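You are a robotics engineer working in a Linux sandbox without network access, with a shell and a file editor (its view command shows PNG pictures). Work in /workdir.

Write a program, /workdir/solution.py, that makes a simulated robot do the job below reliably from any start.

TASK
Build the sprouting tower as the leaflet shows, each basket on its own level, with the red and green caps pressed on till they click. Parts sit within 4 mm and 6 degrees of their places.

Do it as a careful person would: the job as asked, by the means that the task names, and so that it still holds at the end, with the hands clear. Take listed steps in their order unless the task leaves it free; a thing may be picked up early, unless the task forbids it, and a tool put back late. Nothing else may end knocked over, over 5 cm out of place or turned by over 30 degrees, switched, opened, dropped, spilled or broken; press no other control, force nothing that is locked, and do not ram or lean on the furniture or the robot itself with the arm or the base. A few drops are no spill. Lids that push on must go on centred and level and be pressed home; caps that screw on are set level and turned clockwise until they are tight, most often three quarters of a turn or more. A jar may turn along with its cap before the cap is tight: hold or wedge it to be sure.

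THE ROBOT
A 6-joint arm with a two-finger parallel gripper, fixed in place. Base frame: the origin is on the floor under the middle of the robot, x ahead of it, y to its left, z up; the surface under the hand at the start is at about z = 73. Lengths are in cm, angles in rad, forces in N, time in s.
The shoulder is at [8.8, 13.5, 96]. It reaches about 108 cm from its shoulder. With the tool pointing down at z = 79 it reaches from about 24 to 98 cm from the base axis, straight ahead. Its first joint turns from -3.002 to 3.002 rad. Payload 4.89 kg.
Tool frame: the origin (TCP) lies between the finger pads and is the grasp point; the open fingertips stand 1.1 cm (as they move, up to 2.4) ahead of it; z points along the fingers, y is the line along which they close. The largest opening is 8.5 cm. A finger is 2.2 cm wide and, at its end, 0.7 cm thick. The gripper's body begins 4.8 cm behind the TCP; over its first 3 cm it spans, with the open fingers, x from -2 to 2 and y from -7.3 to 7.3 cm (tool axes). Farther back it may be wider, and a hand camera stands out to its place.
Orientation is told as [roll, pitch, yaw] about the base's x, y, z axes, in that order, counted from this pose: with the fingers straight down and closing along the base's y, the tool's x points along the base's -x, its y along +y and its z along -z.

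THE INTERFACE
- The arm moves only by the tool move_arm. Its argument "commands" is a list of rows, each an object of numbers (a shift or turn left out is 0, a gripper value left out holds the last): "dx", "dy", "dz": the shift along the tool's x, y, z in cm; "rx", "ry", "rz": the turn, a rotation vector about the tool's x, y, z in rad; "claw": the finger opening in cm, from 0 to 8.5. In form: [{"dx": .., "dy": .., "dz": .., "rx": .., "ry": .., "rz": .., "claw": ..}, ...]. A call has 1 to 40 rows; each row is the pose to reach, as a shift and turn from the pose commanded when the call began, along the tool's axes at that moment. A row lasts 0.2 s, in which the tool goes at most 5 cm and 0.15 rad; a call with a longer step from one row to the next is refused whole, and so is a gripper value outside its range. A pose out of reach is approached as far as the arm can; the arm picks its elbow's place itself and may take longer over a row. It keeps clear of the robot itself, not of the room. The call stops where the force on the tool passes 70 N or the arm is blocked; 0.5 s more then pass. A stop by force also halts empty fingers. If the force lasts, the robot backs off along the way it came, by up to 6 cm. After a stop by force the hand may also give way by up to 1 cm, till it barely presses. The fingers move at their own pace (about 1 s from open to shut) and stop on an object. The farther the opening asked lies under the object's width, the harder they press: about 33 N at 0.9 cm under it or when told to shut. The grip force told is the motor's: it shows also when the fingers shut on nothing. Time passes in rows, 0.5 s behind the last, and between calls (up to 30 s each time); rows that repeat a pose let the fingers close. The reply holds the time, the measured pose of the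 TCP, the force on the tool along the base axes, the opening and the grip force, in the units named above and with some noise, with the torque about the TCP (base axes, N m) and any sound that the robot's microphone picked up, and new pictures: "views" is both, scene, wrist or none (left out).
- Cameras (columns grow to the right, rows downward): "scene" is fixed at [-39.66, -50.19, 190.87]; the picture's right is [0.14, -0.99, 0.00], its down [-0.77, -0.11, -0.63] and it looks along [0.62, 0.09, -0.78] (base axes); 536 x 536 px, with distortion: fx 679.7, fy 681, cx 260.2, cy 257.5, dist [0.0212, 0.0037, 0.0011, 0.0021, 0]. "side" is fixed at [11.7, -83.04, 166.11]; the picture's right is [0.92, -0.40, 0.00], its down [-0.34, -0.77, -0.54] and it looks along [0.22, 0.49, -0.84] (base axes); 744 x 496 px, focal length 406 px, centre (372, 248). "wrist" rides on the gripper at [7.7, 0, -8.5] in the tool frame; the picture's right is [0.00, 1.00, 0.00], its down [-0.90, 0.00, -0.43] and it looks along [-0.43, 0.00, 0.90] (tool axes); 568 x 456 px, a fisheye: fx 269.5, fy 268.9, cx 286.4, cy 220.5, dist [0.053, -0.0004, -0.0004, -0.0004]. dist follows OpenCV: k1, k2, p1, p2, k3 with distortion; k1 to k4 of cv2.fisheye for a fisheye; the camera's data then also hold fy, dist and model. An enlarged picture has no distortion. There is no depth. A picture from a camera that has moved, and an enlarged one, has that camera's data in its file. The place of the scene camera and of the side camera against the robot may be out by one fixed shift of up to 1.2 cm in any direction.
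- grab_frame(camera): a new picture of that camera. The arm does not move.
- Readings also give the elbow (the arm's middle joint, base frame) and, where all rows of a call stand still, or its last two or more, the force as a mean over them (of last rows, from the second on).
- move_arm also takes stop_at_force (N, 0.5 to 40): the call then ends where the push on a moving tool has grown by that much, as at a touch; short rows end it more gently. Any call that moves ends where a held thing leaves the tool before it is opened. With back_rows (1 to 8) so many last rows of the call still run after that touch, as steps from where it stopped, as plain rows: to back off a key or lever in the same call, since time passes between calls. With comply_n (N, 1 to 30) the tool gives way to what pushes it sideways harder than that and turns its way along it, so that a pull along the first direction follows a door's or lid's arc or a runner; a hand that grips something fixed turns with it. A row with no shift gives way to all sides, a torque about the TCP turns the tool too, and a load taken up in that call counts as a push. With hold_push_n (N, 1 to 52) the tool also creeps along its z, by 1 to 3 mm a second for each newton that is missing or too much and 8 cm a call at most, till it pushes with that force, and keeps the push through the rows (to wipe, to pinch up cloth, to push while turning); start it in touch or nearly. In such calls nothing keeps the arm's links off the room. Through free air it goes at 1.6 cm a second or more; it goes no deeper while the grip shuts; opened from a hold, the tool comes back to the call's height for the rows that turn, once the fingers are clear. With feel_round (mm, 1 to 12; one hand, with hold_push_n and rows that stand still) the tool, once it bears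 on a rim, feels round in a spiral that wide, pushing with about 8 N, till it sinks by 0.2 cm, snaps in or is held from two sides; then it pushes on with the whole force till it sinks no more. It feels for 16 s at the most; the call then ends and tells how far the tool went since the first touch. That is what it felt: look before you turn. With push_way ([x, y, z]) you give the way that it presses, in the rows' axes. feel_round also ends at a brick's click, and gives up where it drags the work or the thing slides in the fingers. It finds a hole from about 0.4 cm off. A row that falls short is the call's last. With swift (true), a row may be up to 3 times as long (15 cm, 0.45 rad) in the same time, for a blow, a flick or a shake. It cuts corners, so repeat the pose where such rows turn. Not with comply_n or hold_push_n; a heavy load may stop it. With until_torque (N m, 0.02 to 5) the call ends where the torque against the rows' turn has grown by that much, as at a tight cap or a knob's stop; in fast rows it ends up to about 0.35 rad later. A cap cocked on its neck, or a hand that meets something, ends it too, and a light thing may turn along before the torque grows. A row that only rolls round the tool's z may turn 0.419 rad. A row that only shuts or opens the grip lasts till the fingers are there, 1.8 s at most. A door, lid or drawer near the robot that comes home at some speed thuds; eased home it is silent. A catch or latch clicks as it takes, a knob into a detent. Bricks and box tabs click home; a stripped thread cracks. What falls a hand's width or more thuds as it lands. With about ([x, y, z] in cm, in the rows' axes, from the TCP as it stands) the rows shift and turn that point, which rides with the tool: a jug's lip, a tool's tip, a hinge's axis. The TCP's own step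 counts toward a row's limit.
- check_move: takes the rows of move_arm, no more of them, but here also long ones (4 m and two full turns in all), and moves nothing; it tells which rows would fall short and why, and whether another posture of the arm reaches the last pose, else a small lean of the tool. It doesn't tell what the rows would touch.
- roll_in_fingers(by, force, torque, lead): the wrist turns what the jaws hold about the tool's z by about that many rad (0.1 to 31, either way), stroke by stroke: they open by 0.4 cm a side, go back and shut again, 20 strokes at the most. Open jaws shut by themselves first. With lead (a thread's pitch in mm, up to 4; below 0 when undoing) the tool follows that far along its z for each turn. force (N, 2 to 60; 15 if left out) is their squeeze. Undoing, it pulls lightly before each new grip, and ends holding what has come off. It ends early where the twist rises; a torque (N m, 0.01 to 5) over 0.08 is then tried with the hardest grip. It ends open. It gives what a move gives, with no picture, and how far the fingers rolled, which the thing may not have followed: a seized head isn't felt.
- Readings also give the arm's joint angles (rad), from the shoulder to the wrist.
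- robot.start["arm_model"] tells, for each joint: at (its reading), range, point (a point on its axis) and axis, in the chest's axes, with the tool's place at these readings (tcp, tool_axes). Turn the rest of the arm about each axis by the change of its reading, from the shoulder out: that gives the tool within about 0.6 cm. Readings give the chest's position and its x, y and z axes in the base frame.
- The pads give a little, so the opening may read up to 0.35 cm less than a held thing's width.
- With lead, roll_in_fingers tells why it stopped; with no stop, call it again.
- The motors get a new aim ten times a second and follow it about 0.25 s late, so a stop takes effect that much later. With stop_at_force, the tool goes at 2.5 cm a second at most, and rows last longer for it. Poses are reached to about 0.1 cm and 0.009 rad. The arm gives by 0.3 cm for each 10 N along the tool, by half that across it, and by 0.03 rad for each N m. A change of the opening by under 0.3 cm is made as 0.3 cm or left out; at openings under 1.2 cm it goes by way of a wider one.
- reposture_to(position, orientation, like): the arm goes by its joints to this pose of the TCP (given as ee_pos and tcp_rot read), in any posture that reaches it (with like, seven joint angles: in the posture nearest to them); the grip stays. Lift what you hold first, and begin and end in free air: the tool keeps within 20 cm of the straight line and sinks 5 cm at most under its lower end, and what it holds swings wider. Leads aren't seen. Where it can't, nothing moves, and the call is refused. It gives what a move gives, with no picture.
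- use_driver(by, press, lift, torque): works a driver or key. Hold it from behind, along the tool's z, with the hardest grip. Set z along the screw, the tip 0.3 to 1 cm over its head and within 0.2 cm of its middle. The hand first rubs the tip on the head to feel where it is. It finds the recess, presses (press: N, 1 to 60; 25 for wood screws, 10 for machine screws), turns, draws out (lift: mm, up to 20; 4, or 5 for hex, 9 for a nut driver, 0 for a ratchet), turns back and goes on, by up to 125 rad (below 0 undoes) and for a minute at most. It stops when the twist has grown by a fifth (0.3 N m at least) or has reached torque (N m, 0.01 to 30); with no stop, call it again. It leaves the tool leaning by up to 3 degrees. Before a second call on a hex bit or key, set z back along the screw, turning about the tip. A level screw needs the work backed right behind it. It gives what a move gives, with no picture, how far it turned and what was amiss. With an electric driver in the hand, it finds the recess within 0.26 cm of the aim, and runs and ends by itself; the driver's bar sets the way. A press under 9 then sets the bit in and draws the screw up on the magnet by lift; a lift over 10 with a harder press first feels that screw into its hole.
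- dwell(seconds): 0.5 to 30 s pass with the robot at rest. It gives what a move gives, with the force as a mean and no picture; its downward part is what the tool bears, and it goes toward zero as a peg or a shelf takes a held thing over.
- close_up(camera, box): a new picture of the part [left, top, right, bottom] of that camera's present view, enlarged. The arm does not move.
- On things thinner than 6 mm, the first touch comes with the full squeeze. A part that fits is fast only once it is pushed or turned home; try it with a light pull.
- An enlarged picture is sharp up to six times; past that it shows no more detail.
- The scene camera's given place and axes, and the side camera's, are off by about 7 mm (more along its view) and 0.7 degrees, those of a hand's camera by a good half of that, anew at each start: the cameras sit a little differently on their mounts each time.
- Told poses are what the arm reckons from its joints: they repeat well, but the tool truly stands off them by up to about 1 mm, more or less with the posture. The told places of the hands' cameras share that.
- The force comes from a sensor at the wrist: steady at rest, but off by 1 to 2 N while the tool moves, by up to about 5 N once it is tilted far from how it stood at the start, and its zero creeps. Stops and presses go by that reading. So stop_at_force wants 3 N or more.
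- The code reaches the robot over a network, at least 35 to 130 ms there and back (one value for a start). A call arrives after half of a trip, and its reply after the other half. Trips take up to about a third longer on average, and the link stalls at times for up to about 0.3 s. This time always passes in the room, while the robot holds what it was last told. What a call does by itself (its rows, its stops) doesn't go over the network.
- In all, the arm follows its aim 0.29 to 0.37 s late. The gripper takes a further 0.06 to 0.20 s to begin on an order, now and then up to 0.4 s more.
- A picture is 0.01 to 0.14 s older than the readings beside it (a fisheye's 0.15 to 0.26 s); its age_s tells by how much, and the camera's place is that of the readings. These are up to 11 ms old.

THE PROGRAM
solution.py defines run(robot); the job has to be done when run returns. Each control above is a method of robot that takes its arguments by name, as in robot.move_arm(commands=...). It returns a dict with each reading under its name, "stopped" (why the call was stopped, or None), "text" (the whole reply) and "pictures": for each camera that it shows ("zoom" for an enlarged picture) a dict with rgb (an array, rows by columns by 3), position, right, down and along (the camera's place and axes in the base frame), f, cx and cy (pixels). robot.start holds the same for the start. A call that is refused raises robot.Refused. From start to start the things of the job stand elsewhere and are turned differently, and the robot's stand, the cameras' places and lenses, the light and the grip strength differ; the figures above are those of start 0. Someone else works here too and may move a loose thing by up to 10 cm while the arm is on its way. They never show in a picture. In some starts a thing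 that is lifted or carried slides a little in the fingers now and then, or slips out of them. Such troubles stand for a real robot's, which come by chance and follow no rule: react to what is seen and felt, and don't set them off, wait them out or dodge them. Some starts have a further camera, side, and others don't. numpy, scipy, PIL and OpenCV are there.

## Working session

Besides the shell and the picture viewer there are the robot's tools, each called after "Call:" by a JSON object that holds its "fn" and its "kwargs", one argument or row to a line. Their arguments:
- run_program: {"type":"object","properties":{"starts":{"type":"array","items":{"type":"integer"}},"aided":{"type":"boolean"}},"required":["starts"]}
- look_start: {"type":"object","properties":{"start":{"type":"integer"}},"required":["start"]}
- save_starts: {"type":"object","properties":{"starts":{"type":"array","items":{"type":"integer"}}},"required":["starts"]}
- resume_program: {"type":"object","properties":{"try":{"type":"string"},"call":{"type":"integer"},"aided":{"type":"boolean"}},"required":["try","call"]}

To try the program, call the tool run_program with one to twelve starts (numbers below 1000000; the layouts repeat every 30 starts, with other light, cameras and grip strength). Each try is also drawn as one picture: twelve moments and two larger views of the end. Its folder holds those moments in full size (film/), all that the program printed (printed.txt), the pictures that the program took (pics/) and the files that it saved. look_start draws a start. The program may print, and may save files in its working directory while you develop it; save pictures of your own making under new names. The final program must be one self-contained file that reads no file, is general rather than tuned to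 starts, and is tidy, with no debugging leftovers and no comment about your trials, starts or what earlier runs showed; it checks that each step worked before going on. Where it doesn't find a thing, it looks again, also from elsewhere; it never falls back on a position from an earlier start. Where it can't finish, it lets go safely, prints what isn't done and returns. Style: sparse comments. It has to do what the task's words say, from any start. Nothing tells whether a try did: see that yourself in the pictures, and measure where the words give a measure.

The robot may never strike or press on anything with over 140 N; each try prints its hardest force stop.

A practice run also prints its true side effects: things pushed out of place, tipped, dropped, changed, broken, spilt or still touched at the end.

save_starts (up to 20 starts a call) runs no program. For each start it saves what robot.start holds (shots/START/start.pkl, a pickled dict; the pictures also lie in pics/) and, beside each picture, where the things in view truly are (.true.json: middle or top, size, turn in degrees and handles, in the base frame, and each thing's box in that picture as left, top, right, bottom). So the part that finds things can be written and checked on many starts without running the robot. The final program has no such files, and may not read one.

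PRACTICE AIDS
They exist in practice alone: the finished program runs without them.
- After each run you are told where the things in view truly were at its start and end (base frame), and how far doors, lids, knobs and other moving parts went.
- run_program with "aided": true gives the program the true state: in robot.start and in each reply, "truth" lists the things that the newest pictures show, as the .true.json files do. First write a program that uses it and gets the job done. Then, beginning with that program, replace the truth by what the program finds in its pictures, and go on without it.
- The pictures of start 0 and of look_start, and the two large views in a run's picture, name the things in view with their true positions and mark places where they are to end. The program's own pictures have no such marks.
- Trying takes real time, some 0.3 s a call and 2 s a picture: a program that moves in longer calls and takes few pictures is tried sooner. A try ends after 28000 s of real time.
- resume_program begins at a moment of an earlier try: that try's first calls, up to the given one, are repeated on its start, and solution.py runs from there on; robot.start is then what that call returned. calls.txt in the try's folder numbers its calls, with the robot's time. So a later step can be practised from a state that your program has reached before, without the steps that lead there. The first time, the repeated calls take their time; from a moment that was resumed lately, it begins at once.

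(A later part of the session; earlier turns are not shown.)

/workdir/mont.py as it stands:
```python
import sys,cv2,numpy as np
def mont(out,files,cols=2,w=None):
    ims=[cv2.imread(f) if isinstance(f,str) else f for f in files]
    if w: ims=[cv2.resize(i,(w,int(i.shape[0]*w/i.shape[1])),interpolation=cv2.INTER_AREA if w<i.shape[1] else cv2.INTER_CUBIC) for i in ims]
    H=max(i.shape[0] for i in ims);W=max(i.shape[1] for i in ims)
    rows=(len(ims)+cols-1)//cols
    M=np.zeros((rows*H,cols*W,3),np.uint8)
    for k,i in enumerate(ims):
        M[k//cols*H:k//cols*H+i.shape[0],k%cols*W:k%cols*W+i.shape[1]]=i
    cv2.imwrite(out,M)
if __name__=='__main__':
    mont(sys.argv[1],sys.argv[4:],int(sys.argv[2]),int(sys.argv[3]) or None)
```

Call:
{"fn": "run_program", "kwargs": {
  "starts": [20,21,22,23,24]
}}

```text
start 20: the program ran to its end; ended at 877 s after 476 calls; force stops 0; side effects: none; picture: runs/033_start20/film.png
truly, at the start (base frame, cm): sprouting tower base middle [56.0, -24.1, 75.3], turned 139.0 degrees; wheatgrass basket middle [34.4, -56.9, 76.3], turned -40.0 degrees; long post middle [60.5, -4.6, 79.1], turned -132.0 degrees; long post middle [64.6, -8.3, 79.1], turned -132.0 degrees; long post middle [64.2, -0.5, 79.1], turned -132.0 degrees; sprouting dish middle [76.9, 4.9, 74.6], turned -132.0 degrees; red cabbage basket middle [39.0, -31.8, 76.3], turned 166.0 degrees; short post middle [95.2, -4.8, 78.0], turned -132.0 degrees; short post middle [91.1, -1.1, 78.0], turned -132.0 degrees; short post middle [91.6, -8.9, 78.0], turned -132.0 degrees; sprouting dish middle [79.4, -14.8, 74.6], turned -132.0 degrees; wheat grain basket middle [50.7, -45.8, 76.3], turned -134.0 degrees; clear dome middle [21.3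, -45.2, 77.7], turned -26.0 degrees; siphon cap middle [27.3, -54.1, 74.4], turned 77.0 degrees; siphon cap middle [28.9, -38.4, 74.4], turned 85.0 degrees; post cap middle [32.9, -47.9, 74.5], turned 126.0 degrees
truly, at the end (base frame, cm): sprouting tower base middle [56.0, -24.1, 75.3], turned 139.0 degrees; wheatgrass basket middle [56.0, -24.0, 77.2], turned -36.0 degrees; long post middle [53.7, -17.3, 81.8], turned -143.0 degrees; long post middle [63.0, -25.4, 81.8], turned 172.0 degrees; long post middle [51.4, -29.4, 81.8], turned -143.0 degrees; sprouting dish middle [57.3, -24.3, 86.1], turned -101.0 degrees; red cabbage basket middle [56.0, -24.1, 88.2], turned 170.0 degrees; short post middle [63.0, -25.4, 90.5], turned 98.0 degrees; short post middle [53.7, -17.3, 90.5], turned -158.0 degrees; short post middle [51.4, -29.5, 90.5], turned -128.0 degrees; sprouting dish middle [57.3, -24.3, 93.7], turned -101.0 degrees; wheat grain basket middle [55.9, -24.0, 95.8], turned -130.0 degrees; clear dome middle [56.0, -24.1, 97.2], turned -22.0 degrees; siphon cap middle [56.0, -24.0, 94.2], turned 122.0 degrees; siphon cap middle [56.0, -24.1, 86.6], turned 94.0 degrees; post cap middle [53.7, -17.3, 94.8], turned -148.0 degrees

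start 21: the program ran to its end; ended at 878 s after 487 calls; force stops 0; side effects: none; picture: runs/033_start21/film.png
truly, at the start (base frame, cm): sprouting tower base middle [55.7, -38.3, 75.3], turned -132.0 degrees; wheatgrass basket middle [36.7, -74.7, 76.3], turned 61.0 degrees; long post middle [61.3, -18.1, 79.1], turned -131.0 degrees; long post middle [65.4, -21.8, 79.1], turned -131.0 degrees; long post middle [64.9, -14.0, 79.1], turned -131.0 degrees; sprouting dish middle [77.5, -8.5, 74.6], turned -131.0 degrees; red cabbage basket middle [36.8, -46.7, 76.3], turned -135.0 degrees; short post middle [96.0, -18.1, 78.0], turned -131.0 degrees; short post middle [91.9, -14.5, 78.0], turned -131.0 degrees; short post middle [92.4, -22.2, 78.0], turned -131.0 degrees; sprouting dish middle [80.2, -28.2, 74.6], turned -131.0 degrees; wheat grain basket middle [51.0, -59.5, 76.3], turned -72.0 degrees; clear dome middle [24.4, -59.8, 77.7], turned -135.0 degrees; siphon cap middle [42.1, -55.7, 74.4], turned 34.0 degrees; siphon cap middle [43.6, -64.9, 74.4], turned -96.0 degrees; post cap middle [31.8, -62.7, 74.5], turned -136.0 degrees
truly, at the end (base frame, cm): sprouting tower base middle [55.7, -38.3, 75.3], turned -132.0 degrees; wheatgrass basket middle [55.6, -38.3, 77.2], turned 64.0 degrees; long post middle [57.2, -31.4, 81.8], turned -158.0 degrees; long post middle [61.1, -43.0, 81.8], turned 157.0 degrees; long post middle [49.0, -40.6, 81.8], turned -144.0 degrees; sprouting dish middle [56.8, -39.2, 86.1], turned -132.0 degrees; red cabbage basket middle [55.8, -38.3, 88.2], turned -132.0 degrees; short post middle [61.1, -43.0, 90.5], turned -127.0 degrees; short post middle [57.2, -31.4, 90.5], turned 171.0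 degrees; short post middle [49.0, -40.7, 90.5], turned -144.0 degrees; sprouting dish middle [56.7, -39.2, 93.7], turned -132.0 degrees; wheat grain basket middle [55.8, -38.3, 95.8], turned -69.0 degrees; clear dome middle [55.8, -38.4, 97.2], turned -132.0 degrees; siphon cap middle [55.8, -38.3, 86.6], turned 123.0 degrees; siphon cap middle [55.8, -38.4, 94.2], turned 64.0 degrees; post cap middle [49.0, -40.7, 94.8], turned -61.0 degrees

start 22: the program ran to its end; ended at 840 s after 449 calls; force stops 0; side effects: none; picture: runs/033_start22/film.png
truly, at the start (base frame, cm): sprouting tower base middle [59.8, -38.1, 75.3], turned 17.0 degrees; wheatgrass basket middle [38.5, -74.6, 76.3], turned -135.0 degrees; long post middle [66.0, -12.2, 79.1], turned -138.0 degrees; long post middle [69.7, -16.3, 79.1], turned -138.0 degrees; long post middle [70.1, -8.5, 79.1], turned -138.0 degrees; sprouting dish middle [83.3, -4.5, 74.6], turned -138.0 degrees; red cabbage basket middle [34.8, -47.2, 76.3], turned 45.0 degrees; short post middle [100.5, -16.1, 78.0], turned -138.0 degrees; short post middle [96.8, -12.0, 78.0], turned -138.0 degrees; short post middle [96.4, -19.8, 78.0], turned -138.0 degrees; sprouting dish middle [83.7, -24.3, 74.6], turned -138.0 degrees; wheat grain basket middle [51.6, -61.5, 76.3], turned -135.0 degrees; clear dome middle [22.8, -59.0, 77.7], turned -42.0 degrees; siphon cap middle [47.2, -66.9, 74.4], turned -25.0 degrees; siphon cap middle [41.9, -67.5, 74.4], turned -93.0 degrees; post cap middle [27.3, -71.4, 74.5], turned -98.0 degrees
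truly, at the end (base frame, cm): sprouting tower base middle [59.8, -38.1, 75.3], turned 17.0 degrees; wheatgrass basket middle [59.7, -38.1, 77.2], turned -133.0 degrees; long post middle [57.7, -31.3, 81.8], turned -152.0 degrees; long post middle [66.7, -39.7, 81.8], turned 164.0 degrees; long post middle [54.9, -43.2, 81.8], turned -151.0 degrees; sprouting dish middle [61.1, -38.4, 86.1], turned -103.0 degrees; red cabbage basket middle [59.8, -38.0, 88.2], turned 46.0 degrees; short post middle [66.7, -39.7, 90.5], turned 164.0 degrees; short post middle [57.7, -31.3, 90.5], turned -151.0 degrees; short post middle [55.0, -43.3, 90.5], turned -137.0 degrees; sprouting dish middle [61.1, -38.4, 93.7], turned -103.0 degrees; wheat grain basket middle [59.8, -38.1, 95.8], turned -133.0 degrees; clear dome middle [59.8, -38.0, 97.2], turned -40.0 degrees; siphon cap middle [59.8, -38.1, 94.2], turned -9.0 degrees; siphon cap middle [59.8, -38.1, 86.6], turned 137.0 degrees; post cap middle [66.7, -39.7, 94.8], turned 111.0 degrees

start 23: the program ran to its end; ended at 958 s after 502 calls; force stops 0; side effects: none; picture: runs/033_start23/film.png
truly, at the start (base frame, cm): sprouting tower base middle [46.7, -30.8, 75.3], turned 21.0 degrees; wheatgrass basket middle [23.0, -67.5, 76.3], turned -135.0 degrees; long post middle [51.6, -5.2, 79.1], turned -137.0 degrees; long post middle [55.4, -9.3, 79.1], turned -137.0 degrees; long post middle [55.7, -1.5, 79.1], turned -137.0 degrees; sprouting dish middle [68.8, 2.8, 74.6], turned -137.0 degrees; red cabbage basket middle [21.4, -39.6, 76.3], turned -135.0 degrees; short post middle [86.2, -8.6, 78.0], turned -137.0 degrees; short post middle [82.5, -4.6, 78.0], turned -137.0 degrees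; short post middle [82.2, -12.4, 78.0], turned -137.0 degrees; sprouting dish middle [69.5, -17.1, 74.6], turned -137.0 degrees; wheat grain basket middle [36.2, -54.5, 76.3], turned -135.0 degrees; clear dome middle [9.0, -52.6, 77.7], turned -135.0 degrees; siphon cap middle [26.4, -56.4, 74.4], turned 102.0 degrees; siphon cap middle [28.1, -51.5, 74.4], turned -131.0 degrees; post cap middle [30.1, -65.0, 74.5], turned -74.0 degrees
truly, at the end (base frame, cm): sprouting tower base middle [46.8, -30.8, 75.3], turned 21.0 degrees; wheatgrass basket middle [46.7, -30.8, 77.2], turned -129.0 degrees; long post middle [44.2, -24.2, 81.8], turned -146.0 degrees; long post middle [53.8, -31.9, 81.8], turned 169.0 degrees; long post middle [42.3, -36.4, 81.8], turned -146.0 degrees; sprouting dish middle [46.0, -31.9, 93.7], turned 141.0 degrees; red cabbage basket middle [46.8, -30.8, 88.2], turned -129.0 degrees; short post middle [53.8, -31.9, 90.5], turned 110.0 degrees; short post middle [44.2, -24.3, 90.5], turned -146.0 degrees; short post middle [42.3, -36.4, 90.5], turned -131.0 degrees; sprouting dish middle [45.9, -31.9, 86.1], turned 141.0 degrees; wheat grain basket middle [46.8, -30.8, 95.8], turned -129.0 degrees; clear dome middle [46.9, -30.9, 97.2], turned -129.0 degrees; siphon cap middle [46.8, -30.9, 94.2], turned 4.0 degrees; siphon cap middle [46.8, -30.9, 86.6], turned -84.0 degrees; post cap middle [53.8, -31.9, 94.8], turned 125.0 degrees

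start 24: the program ran to its end; ended at 855 s after 454 calls; force stops 0; side effects: none; picture: runs/033_start24/film.png
truly, at the start (base frame, cm): sprouting tower base middle [57.8, -28.0, 75.3], turned -115.0 degrees; wheatgrass basket middle [36.9, -68.2, 76.3], turned -134.0 degrees; long post middle [65.2, -6.9, 79.1], turned -134.0 degrees; long post middle [69.2, -10.7, 79.1], turned -134.0 degrees; long post middle [69.0, -2.9, 79.1], turned -134.0 degrees; sprouting dish middle [81.9, 2.0, 74.6], turned -134.0 degrees; red cabbage basket middle [34.6, -40.4, 76.3], turned -134.0 degrees; short post middle [99.9, -8.4, 78.0], turned -134.0 degrees; short post middle [95.9, -4.6, 78.0], turned -134.0 degrees; short post middle [96.1, -12.4, 78.0], turned -134.0 degrees; sprouting dish middle [83.7, -17.8, 74.6], turned -134.0 degrees; wheat grain basket middle [49.1, -53.4, 76.3], turned 12.0 degrees; clear dome middle [22.5, -53.7, 77.7], turned -134.0 degrees; siphon cap middle [30.8, -49.7, 74.4], turned 47.0 degrees; siphon cap middle [37.6, -56.2, 74.4], turned 36.0 degrees; post cap middle [43.0, -35.4, 74.0], turned -157.0 degrees
truly, at the end (base frame, cm): sprouting tower base middle [57.8, -28.0, 75.3], turned -115.0 degrees; wheatgrass basket middle [57.7, -27.9, 77.2], turned -129.0 degrees; long post middle [57.2, -20.9, 81.8], turned -144.0 degrees; long post middle [64.3, -31.0, 81.8], turned 156.0 degrees; long post middle [52.0, -32.1, 81.8], turned -144.0 degrees; sprouting dish middle [59.1, -28.6, 86.1], turned -115.0 degrees; red cabbage basket middle [57.9, -28.1, 88.2], turned -129.0 degrees; short post middle [64.3, -31.0, 90.5], turned -114.0 degrees; short post middle [57.2, -20.9, 90.5], turned -160.0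 degrees; short post middle [52.1, -32.1, 90.5], turned -129.0 degrees; sprouting dish middle [56.8, -28.7, 93.7], turned 125.0 degrees; wheat grain basket middle [57.8, -27.9, 95.8], turned 17.0 degrees; clear dome middle [57.8, -28.0, 97.2], turned -129.0 degrees; siphon cap middle [57.9, -28.0, 86.6], turned 86.0 degrees; siphon cap middle [57.9, -28.0, 94.2], turned 97.0 degrees; post cap middle [57.2, -20.9, 94.8], turned -19.0 degrees
```

Call:
{"fn": "run_program", "kwargs": {
  "starts": [25,26,27,28,29]
}}

```text
start 25: the program ran to its end; ended at 954 s after 483 calls; force stops 0; side effects: none; picture: runs/034_start25/film.png
truly, at the start (base frame, cm): sprouting tower base middle [52.3, -28.5, 75.3], turned -40.0 degrees; wheatgrass basket middle [39.7, -66.2, 76.3], turned -47.0 degrees; long post middle [60.0, -11.3, 79.1], turned -139.0 degrees; long post middle [63.6, -15.5, 79.1], turned -139.0 degrees; long post middle [64.1, -7.7, 79.1], turned -139.0 degrees; sprouting dish middle [76.0, -2.0, 74.6], turned -123.0 degrees; red cabbage basket middle [34.3, -42.4, 76.3], turned -137.0 degrees; short post middle [94.4, -15.7, 78.0], turned -139.0 degrees; short post middle [90.8, -11.6, 78.0], turned -139.0 degrees; short post middle [90.3, -19.3, 78.0], turned -139.0 degrees; sprouting dish middle [78.6, -25.7, 74.6], turned 141.0 degrees; wheat grain basket middle [48.7, -57.7, 76.3], turned -137.0 degrees; clear dome middle [27.0, -57.7, 77.7], turned -43.0 degrees; siphon cap middle [37.3, -58.7, 74.4], turned 124.0 degrees; siphon cap middle [26.7, -45.8, 74.4], turned 156.0 degrees; post cap middle [42.3, -53.1, 74.5], turned 57.0 degrees
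truly, at the end (base frame, cm): sprouting tower base middle [52.3, -28.5, 75.3], turned -40.0 degrees; wheatgrass basket middle [52.2, -28.5, 77.2], turned -39.0 degrees; long post middle [56.8, -23.1, 81.8], turned -166.0 degrees; long post middle [54.7, -35.2, 81.8], turned -89.0 degrees; long post middle [45.3, -27.3, 81.8], turned -149.0 degrees; sprouting dish middle [52.7, -29.9, 86.1], turned -160.0 degrees; red cabbage basket middle [52.3, -28.6, 88.2], turned -132.0 degrees; short post middle [54.7, -35.3, 90.5], turned -89.0 degrees; short post middle [56.9, -23.1, 90.5], turned -119.0 degrees; short post middle [45.3, -27.3, 90.5], turned -163.0 degrees; sprouting dish middle [52.8, -29.8, 93.7], turned -160.0 degrees; wheat grain basket middle [52.3, -28.5, 95.8], turned -132.0 degrees; clear dome middle [52.3, -28.6, 97.2], turned -39.0 degrees; siphon cap middle [52.3, -28.5, 94.2], turned 124.0 degrees; siphon cap middle [52.3, -28.6, 86.6], turned 140.0 degrees; post cap middle [45.3, -27.3, 94.8], turned -11.0 degrees

start 26: the program ran to its end; ended at 923 s after 503 calls; force stops 0; side effects: none; picture: runs/034_start26/film.png
truly, at the start (base frame, cm): sprouting tower base middle [62.3, -32.1, 75.3], turned -152.0 degrees; wheatgrass basket middle [42.1, -71.1, 76.3], turned -135.0 degrees; long post middle [68.8, -9.5, 79.1], turned -133.0 degrees; long post middle [72.8, -13.3, 79.1], turned -133.0 degrees; long post middle [72.6, -5.5, 79.1], turned -133.0 degrees; sprouting dish middle [85.4, -0.5, 74.6], turned -133.0 degrees; red cabbage basket middle [36.0, -46.7, 76.3], turned -49.0 degrees; short post middle [103.5, -10.7, 78.0], turned -133.0 degrees; short post middle [99.5, -6.9, 78.0], turned -133.0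 degrees; short post middle [99.7, -14.7, 78.0], turned -133.0 degrees; sprouting dish middle [87.3, -20.2, 74.6], turned -133.0 degrees; wheat grain basket middle [52.2, -63.5, 76.3], turned 105.0 degrees; clear dome middle [27.9, -56.2, 77.7], turned -135.0 degrees; siphon cap middle [47.0, -56.2, 74.4], turned -125.0 degrees; siphon cap middle [48.6, -49.6, 74.4], turned 62.0 degrees; post cap middle [43.0, -58.2, 74.5], turned 86.0 degrees
truly, at the end (base frame, cm): sprouting tower base middle [62.3, -32.1, 75.3], turned -152.0 degrees; wheatgrass basket middle [62.2, -32.1, 77.2], turned -137.0 degrees; long post middle [66.1, -26.1, 81.8], turned -150.0 degrees; long post middle [65.7, -38.4, 81.8], turned -104.0 degrees; long post middle [55.3, -31.9, 81.8], turned -135.0 degrees; sprouting dish middle [63.0, -33.3, 86.1], turned -152.0 degrees; red cabbage basket middle [62.3, -32.1, 88.2], turned -51.0 degrees; short post middle [65.7, -38.5, 90.5], turned -120.0 degrees; short post middle [66.1, -26.1, 90.5], turned -165.0 degrees; short post middle [55.3, -32.0, 90.5], turned -151.0 degrees; sprouting dish middle [63.0, -33.4, 93.7], turned -152.0 degrees; wheat grain basket middle [62.4, -32.2, 95.8], turned 104.0 degrees; clear dome middle [62.4, -32.3, 97.2], turned -137.0 degrees; siphon cap middle [62.4, -32.2, 94.2], turned 12.0 degrees; siphon cap middle [62.3, -32.1, 86.6], turned 88.0 degrees; post cap middle [55.3, -32.0, 94.8], turned 88.0 degrees

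start 27: the program ran to its end; ended at 928 s after 479 calls; force stops 0; side effects: none; picture: runs/034_start27/film.png
truly, at the start (base frame, cm): sprouting tower base middle [41.5, -35.4, 75.3], turned 51.0 degrees; wheatgrass basket middle [24.3, -71.3, 76.3], turned -53.0 degrees; long post middle [48.5, -16.4, 79.1], turned -134.0 degrees; long post middle [52.5, -20.2, 79.1], turned -134.0 degrees; long post middle [52.3, -12.4, 79.1], turned -134.0 degrees; sprouting dish middle [64.3, -3.8, 74.6], turned -24.0 degrees; red cabbage basket middle [22.6, -46.7, 76.3], turned -135.0 degrees; short post middle [83.2, -17.7, 78.0], turned -134.0 degrees; short post middle [79.2, -13.9, 78.0], turned -134.0 degrees; short post middle [79.4, -21.6, 78.0], turned -134.0 degrees; sprouting dish middle [67.0, -27.1, 74.6], turned -134.0 degrees; wheat grain basket middle [37.5, -61.5, 76.3], turned -135.0 degrees; clear dome middle [10.3, -59.8, 77.7], turned -135.0 degrees; siphon cap middle [35.0, -54.6, 74.4], turned 35.0 degrees; siphon cap middle [31.4, -66.9, 74.4], turned -36.0 degrees; post cap middle [28.1, -52.6, 74.5], turned 109.0 degrees
truly, at the end (base frame, cm): sprouting tower base middle [41.5, -35.4, 75.3], turned 51.0 degrees; wheatgrass basket middle [41.4, -35.4, 77.2], turned -61.0 degrees; long post middle [48.1, -32.9, 81.8], turned -127.0 degrees; long post middle [40.4, -42.4, 81.8], turned -112.0 degrees; long post middle [36.0, -31.0, 81.8], turned -128.0 degrees; sprouting dish middle [42.7, -35.0, 86.1], turned -69.0 degrees; red cabbage basket middle [41.5, -35.4, 88.2], turned -129.0 degrees; short post middle [40.4, -42.5, 90.5], turned -113.0 degrees; short post middle [48.1, -32.9, 90.5], turned -157.0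 degrees; short post middle [36.0, -31.0, 90.5], turned -172.0 degrees; sprouting dish middle [42.8, -35.0, 93.7], turned -69.0 degrees; wheat grain basket middle [41.5, -35.4, 95.8], turned -129.0 degrees; clear dome middle [41.5, -35.4, 97.2], turned -129.0 degrees; siphon cap middle [41.5, -35.5, 86.6], turned 104.0 degrees; siphon cap middle [41.6, -35.5, 94.2], turned 111.0 degrees; post cap middle [48.1, -32.9, 94.8], turned -53.0 degrees

start 28: the program ran to its end; ended at 98 s after 43 calls; force stops 0; side effects: none; picture: runs/034_start28/film.png
truly, at the start (base frame, cm): sprouting tower base middle [62.8, -26.6, 75.3], turned -108.0 degrees; wheatgrass basket middle [45.0, -58.7, 76.3], turned -111.0 degrees; long post middle [68.6, -3.2, 79.1], turned -137.0 degrees; long post middle [72.3, -7.2, 79.1], turned -137.0 degrees; long post middle [72.6, 0.6, 79.1], turned -137.0 degrees; sprouting dish middle [85.7, 4.8, 74.6], turned -137.0 degrees; red cabbage basket middle [42.7, -34.0, 76.3], turned -149.0 degrees; short post middle [103.1, -6.5, 78.0], turned -137.0 degrees; short post middle [99.4, -2.5, 78.0], turned -137.0 degrees; short post middle [99.1, -10.3, 78.0], turned -137.0 degrees; sprouting dish middle [86.4, -15.0, 74.6], turned -137.0 degrees; wheat grain basket middle [56.8, -51.6, 76.3], turned 125.0 degrees; clear dome middle [27.5, -50.0, 77.7], turned -153.0 degrees; siphon cap middle [46.8, -47.1, 74.4], turned 10.0 degrees; siphon cap middle [43.2, -44.0, 74.4], turned 143.0 degrees; post cap middle [39.2, -42.2, 74.5], turned 100.0 degrees
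truly, at the end (base frame, cm): sprouting tower base middle [62.8, -26.6, 75.3], turned -108.0 degrees; wheatgrass basket middle [45.0, -58.7, 76.3], turned -111.0 degrees; long post middle [68.6, -3.2, 79.1], turned -137.0 degrees; long post middle [72.3, -7.2, 79.1], turned -137.0 degrees; long post middle [72.6, 0.6, 79.1], turned -137.0 degrees; sprouting dish middle [85.7, 4.8, 74.6], turned -137.0 degrees; red cabbage basket middle [42.7, -34.0, 76.3], turned -149.0 degrees; short post middle [103.1, -6.5, 78.0], turned -137.0 degrees; short post middle [99.4, -2.5, 78.0], turned -137.0 degrees; short post middle [99.1, -10.3, 78.0], turned -137.0 degrees; sprouting dish middle [86.4, -15.0, 74.6], turned -137.0 degrees; wheat grain basket middle [56.8, -51.6, 76.3], turned 125.0 degrees; clear dome middle [27.5, -50.0, 77.7], turned -153.0 degrees; siphon cap middle [46.8, -47.1, 74.4], turned 10.0 degrees; siphon cap middle [43.2, -44.0, 74.4], turned 143.0 degrees; post cap middle [39.2, -42.2, 74.5], turned 100.0 degrees
Stopped: the base was not seen clearly. Not done: green basket, long post, long post, long post, dish, red cap, purple basket, short post, short post, short post, dish, red cap, yellow basket, dome, green cap, green cap, green cap.

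start 29: the program ran to its end; ended at 990 s after 532 calls; force stops 0; side effects: none; picture: runs/034_start29/film.png
truly, at the start (base frame, cm): sprouting tower base middle [56.0, -27.2, 75.3], turned 63.0 degrees; wheatgrass basket middle [35.9, -60.3, 76.3], turned -15.0 degrees; long post middle [63.1, -4.0, 79.1], turned -130.0 degrees; long post middle [67.3, -7.5, 79.1], turned -130.0 degrees; long post middle [66.6, 0.2, 79.1], turned -130.0 degrees; sprouting dish middle [79.0, 6.1, 74.6], turned -130.0 degrees; red cabbage basket middle [32.9, -33.9, 76.3], turned -157.0 degrees; short post middle [97.7, -2.9, 78.0], turned -130.0 degrees; short post middle [93.5, 0.6, 78.0], turned -130.0 degrees; short post middle [94.2, -7.2, 78.0], turned -130.0 degrees; sprouting dish middle [82.3, -13.5, 74.6], turned -130.0 degrees; wheat grain basket middle [50.2, -50.0, 76.3], turned -55.0 degrees; clear dome middle [21.4, -47.7, 77.7], turned -138.0 degrees; siphon cap middle [37.6, -44.6, 74.4], turned 127.0 degrees; siphon cap middle [26.6, -42.4, 74.4], turned 34.0 degrees; post cap middle [41.5, -45.6, 74.5], turned 139.0 degrees
truly, at the end (base frame, cm): sprouting tower base middle [56.0, -27.2, 75.3], turned 63.0 degrees; wheatgrass basket middle [55.9, -27.2, 77.2], turned -12.0 degrees; long post middle [62.0, -23.4, 81.8], turned -172.0 degrees; long post middle [56.3, -34.3, 81.8], turned -113.0 degrees; long post middle [49.7, -24.0, 81.8], turned -127.0 degrees; sprouting dish middle [56.0, -28.5, 86.1], turned -177.0 degrees; red cabbage basket middle [55.9, -27.2, 88.2], turned -154.0 degrees; short post middle [56.3, -34.4, 90.5], turned -97.0 degrees; short post middle [62.0, -23.4, 90.5], turned -157.0 degrees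; short post middle [49.7, -24.0, 90.5], turned -142.0 degrees; sprouting dish middle [57.1, -26.5, 93.7], turned -58.0 degrees; wheat grain basket middle [56.0, -27.3, 95.8], turned -52.0 degrees; clear dome middle [55.9, -27.2, 97.2], turned -136.0 degrees; siphon cap middle [56.0, -27.3, 94.2], turned 95.0 degrees; siphon cap middle [56.0, -27.2, 86.6], turned 92.0 degrees; post cap middle [49.7, -24.0, 94.8], turned -150.0 degrees
```

```bash
cd /workdir; ls runs/034_start28/pics/*.png | head -12; python mont.py /tmp/m.png 3 480 $(ls runs/034_start28/pics/*.png | grep -v side | head -9)
```

```text
runs/034_start28/pics/000_scene.png
runs/034_start28/pics/000_side.png
runs/034_start28/pics/000_wrist.png
runs/034_start28/pics/002_wrist.png
runs/034_start28/pics/005_wrist.png
runs/034_start28/pics/007_wrist.png
runs/034_start28/pics/010_zoom.png
runs/034_start28/pics/012_zoom.png
runs/034_start28/pics/016_zoom.png
runs/034_start28/pics/021_wrist.png
runs/034_start28/pics/023_wrist.png
runs/034_start28/pics/026_wrist.png
```

View /tmp/m.png

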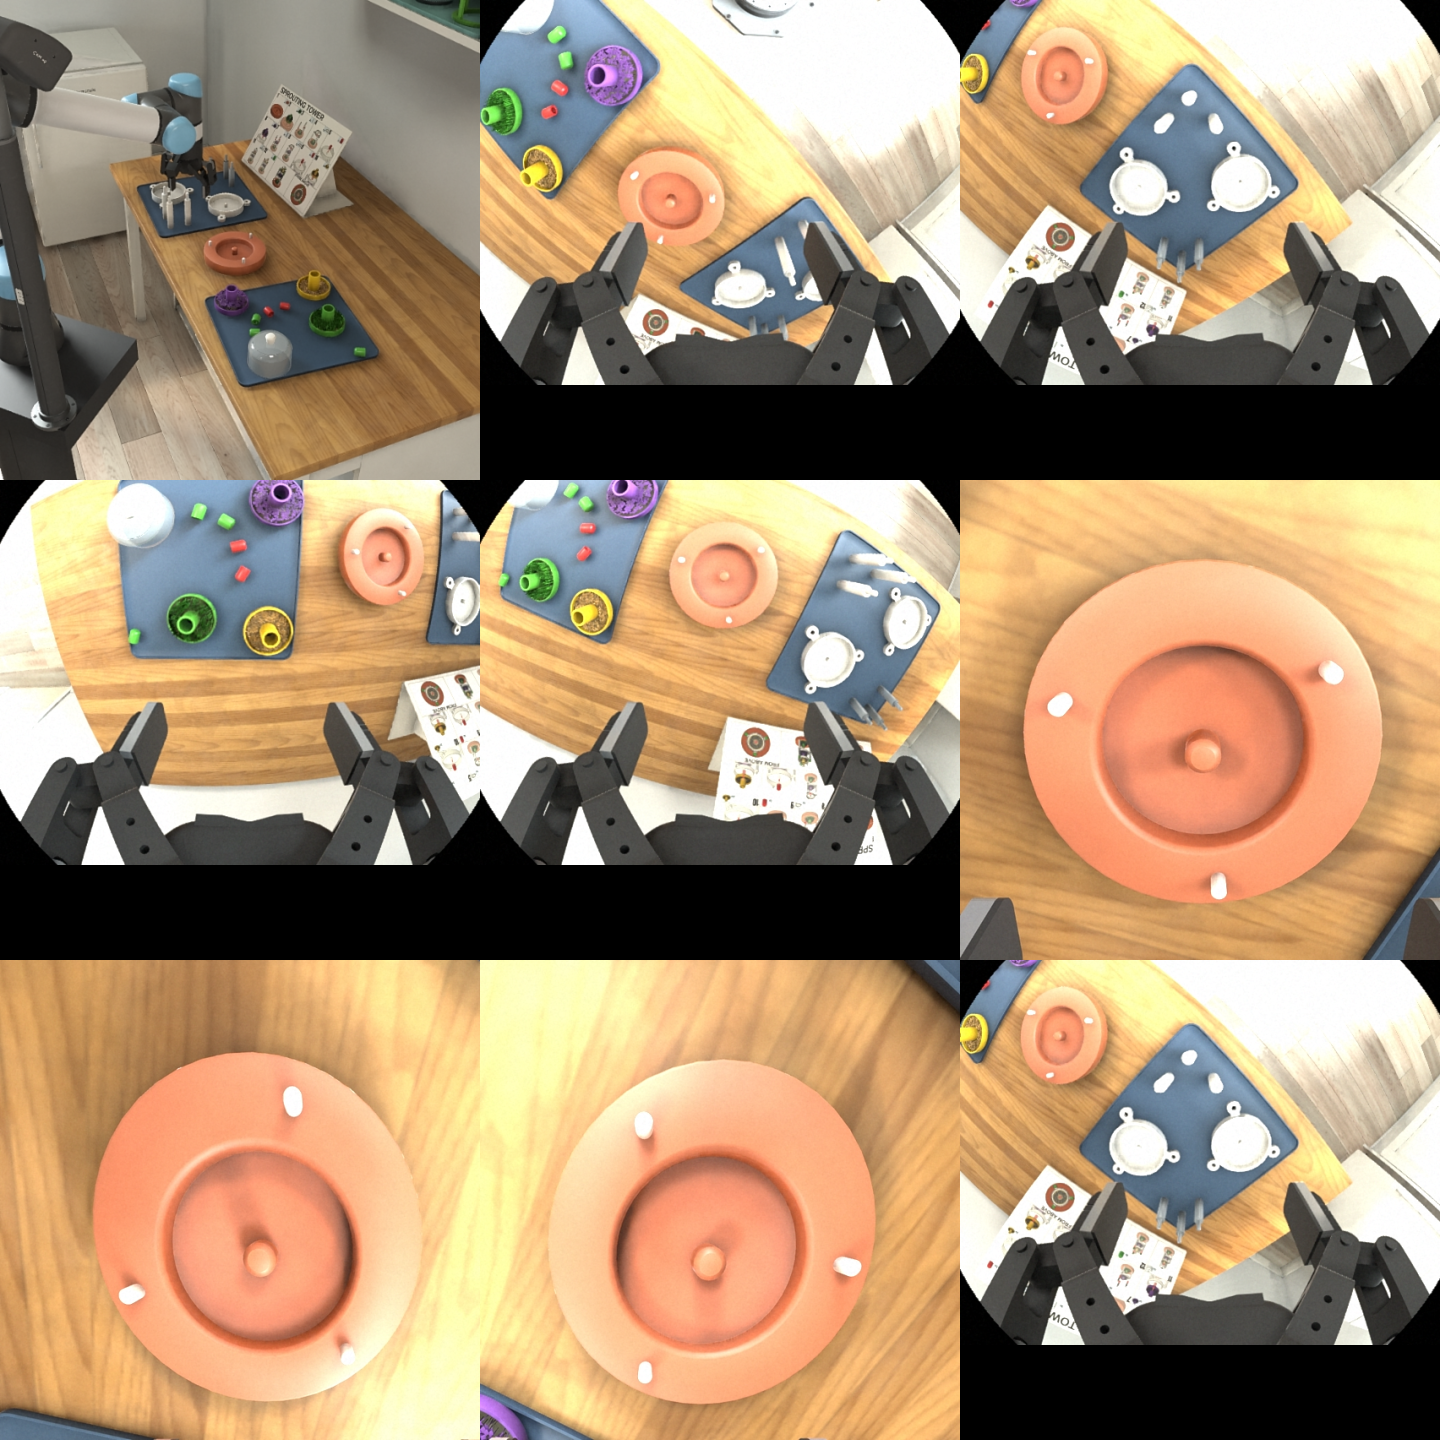

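Call:
{"fn": "save_starts", "kwargs": {
  "starts": [100,101,102,103,104,105,106,107,108,109,110,111,112,113,114,115,116,117,118,119]
}}

```text
shots/100: start.pkl, pics/000_scene.true.json, pics/000_wrist.true.json, pics/000_side.true.json
shots/101: start.pkl, pics/000_scene.true.json, pics/000_wrist.true.json, pics/000_side.true.json
shots/102: start.pkl, pics/000_scene.true.json, pics/000_wrist.true.json, pics/000_side.true.json
shots/103: start.pkl, pics/000_scene.true.json, pics/000_wrist.true.json, pics/000_side.true.json
shots/104: start.pkl, pics/000_scene.true.json, pics/000_wrist.true.json, pics/000_side.true.json
shots/105: start.pkl, pics/000_scene.true.json, pics/000_wrist.true.json, pics/000_side.true.json
shots/106: start.pkl, pics/000_scene.true.json, pics/000_wrist.true.json, pics/000_side.true.json
shots/107: start.pkl, pics/000_scene.true.json, pics/000_wrist.true.json, pics/000_side.true.json
shots/108: start.pkl, pics/000_scene.true.json, pics/000_wrist.true.json, pics/000_side.true.json
shots/109: start.pkl, pics/000_scene.true.json, pics/000_wrist.true.json, pics/000_side.true.json
shots/110: start.pkl, pics/000_scene.true.json, pics/000_wrist.true.json, pics/000_side.true.json
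shots/111: start.pkl, pics/000_scene.true.json, pics/000_wrist.true.json, pics/000_side.true.json
shots/112: start.pkl, pics/000_scene.true.json, pics/000_wrist.true.json, pics/000_side.true.json
shots/113: start.pkl, pics/000_scene.true.json, pics/000_wrist.true.json, pics/000_side.true.json
shots/114: start.pkl, pics/000_scene.true.json, pics/000_wrist.true.json, pics/000_side.true.json
shots/115: start.pkl, pics/000_scene.true.json, pics/000_wrist.true.json, pics/000_side.true.json
shots/116: start.pkl, pics/000_scene.true.json, pics/000_wrist.true.json, pics/000_side.true.json
shots/117: start.pkl, pics/000_scene.true.json, pics/000_wrist.true.json, pics/000_side.true.json
shots/118: start.pkl, pics/000_scene.true.json, pics/000_wrist.true.json, pics/000_side.true.json
shots/119: start.pkl, pics/000_scene.true.json, pics/000_wrist.true.json, pics/000_side.true.json
```

```bash
cd /workdir; ls; wc -l src/*; md5sum solution.py final_v1.py; ls runs | tail -20; ls shots | tr '\n' ' '
```

```text
build.py
c1.py
c2.py
c3.py
c4.py
c5.py
col.py
ed.py
ex1.py
ex2.py
ex3.py
f1.py
f2.py
final_v1.py
hold.pkl
lib.py
lost.py
m1.py
m2.py
m3.py
mem.py
mont.py
pics
probe.txt
proto.py
runs
shots
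slides.py
solution.py
src
src_bak_2209
start0
t1.py
t2.py
t3.py
t3b.py
t4.py
t5.py
t6.py
t7.py
t8.py
t9.py
t9.sh
tmp
tr.py
tr2.py
xlib.py
  109 src/a_geom.py
  158 src/b_parts.py
  430 src/c_vision.py
  150 src/d_arm.py
  115 src/e_ground.py
  246 src/f_bench.py
  269 src/g_hands.py
  199 src/h_task.py
  150 src/z_dev.py
 1826 total
6a1f8fbb395752584b10fbf280794477  solution.py
6a1f8fbb395752584b10fbf280794477  final_v1.py
031_start37
031_start38
031_start39
031_start41
032_start30
032_start31
032_start32
032_start33
032_start44
032_start45
033_start20
033_start21
033_start22
033_start23
033_start24
034_start25
034_start26
034_start27
034_start28
034_start29
0 1 10 100 101 102 103 104 105 106 107 108 109 11 110 111 112 113 114 115 116 117 118 119 12 13 14 15 16 17 18 19 2 3 4 5 6 7 8 9 
```

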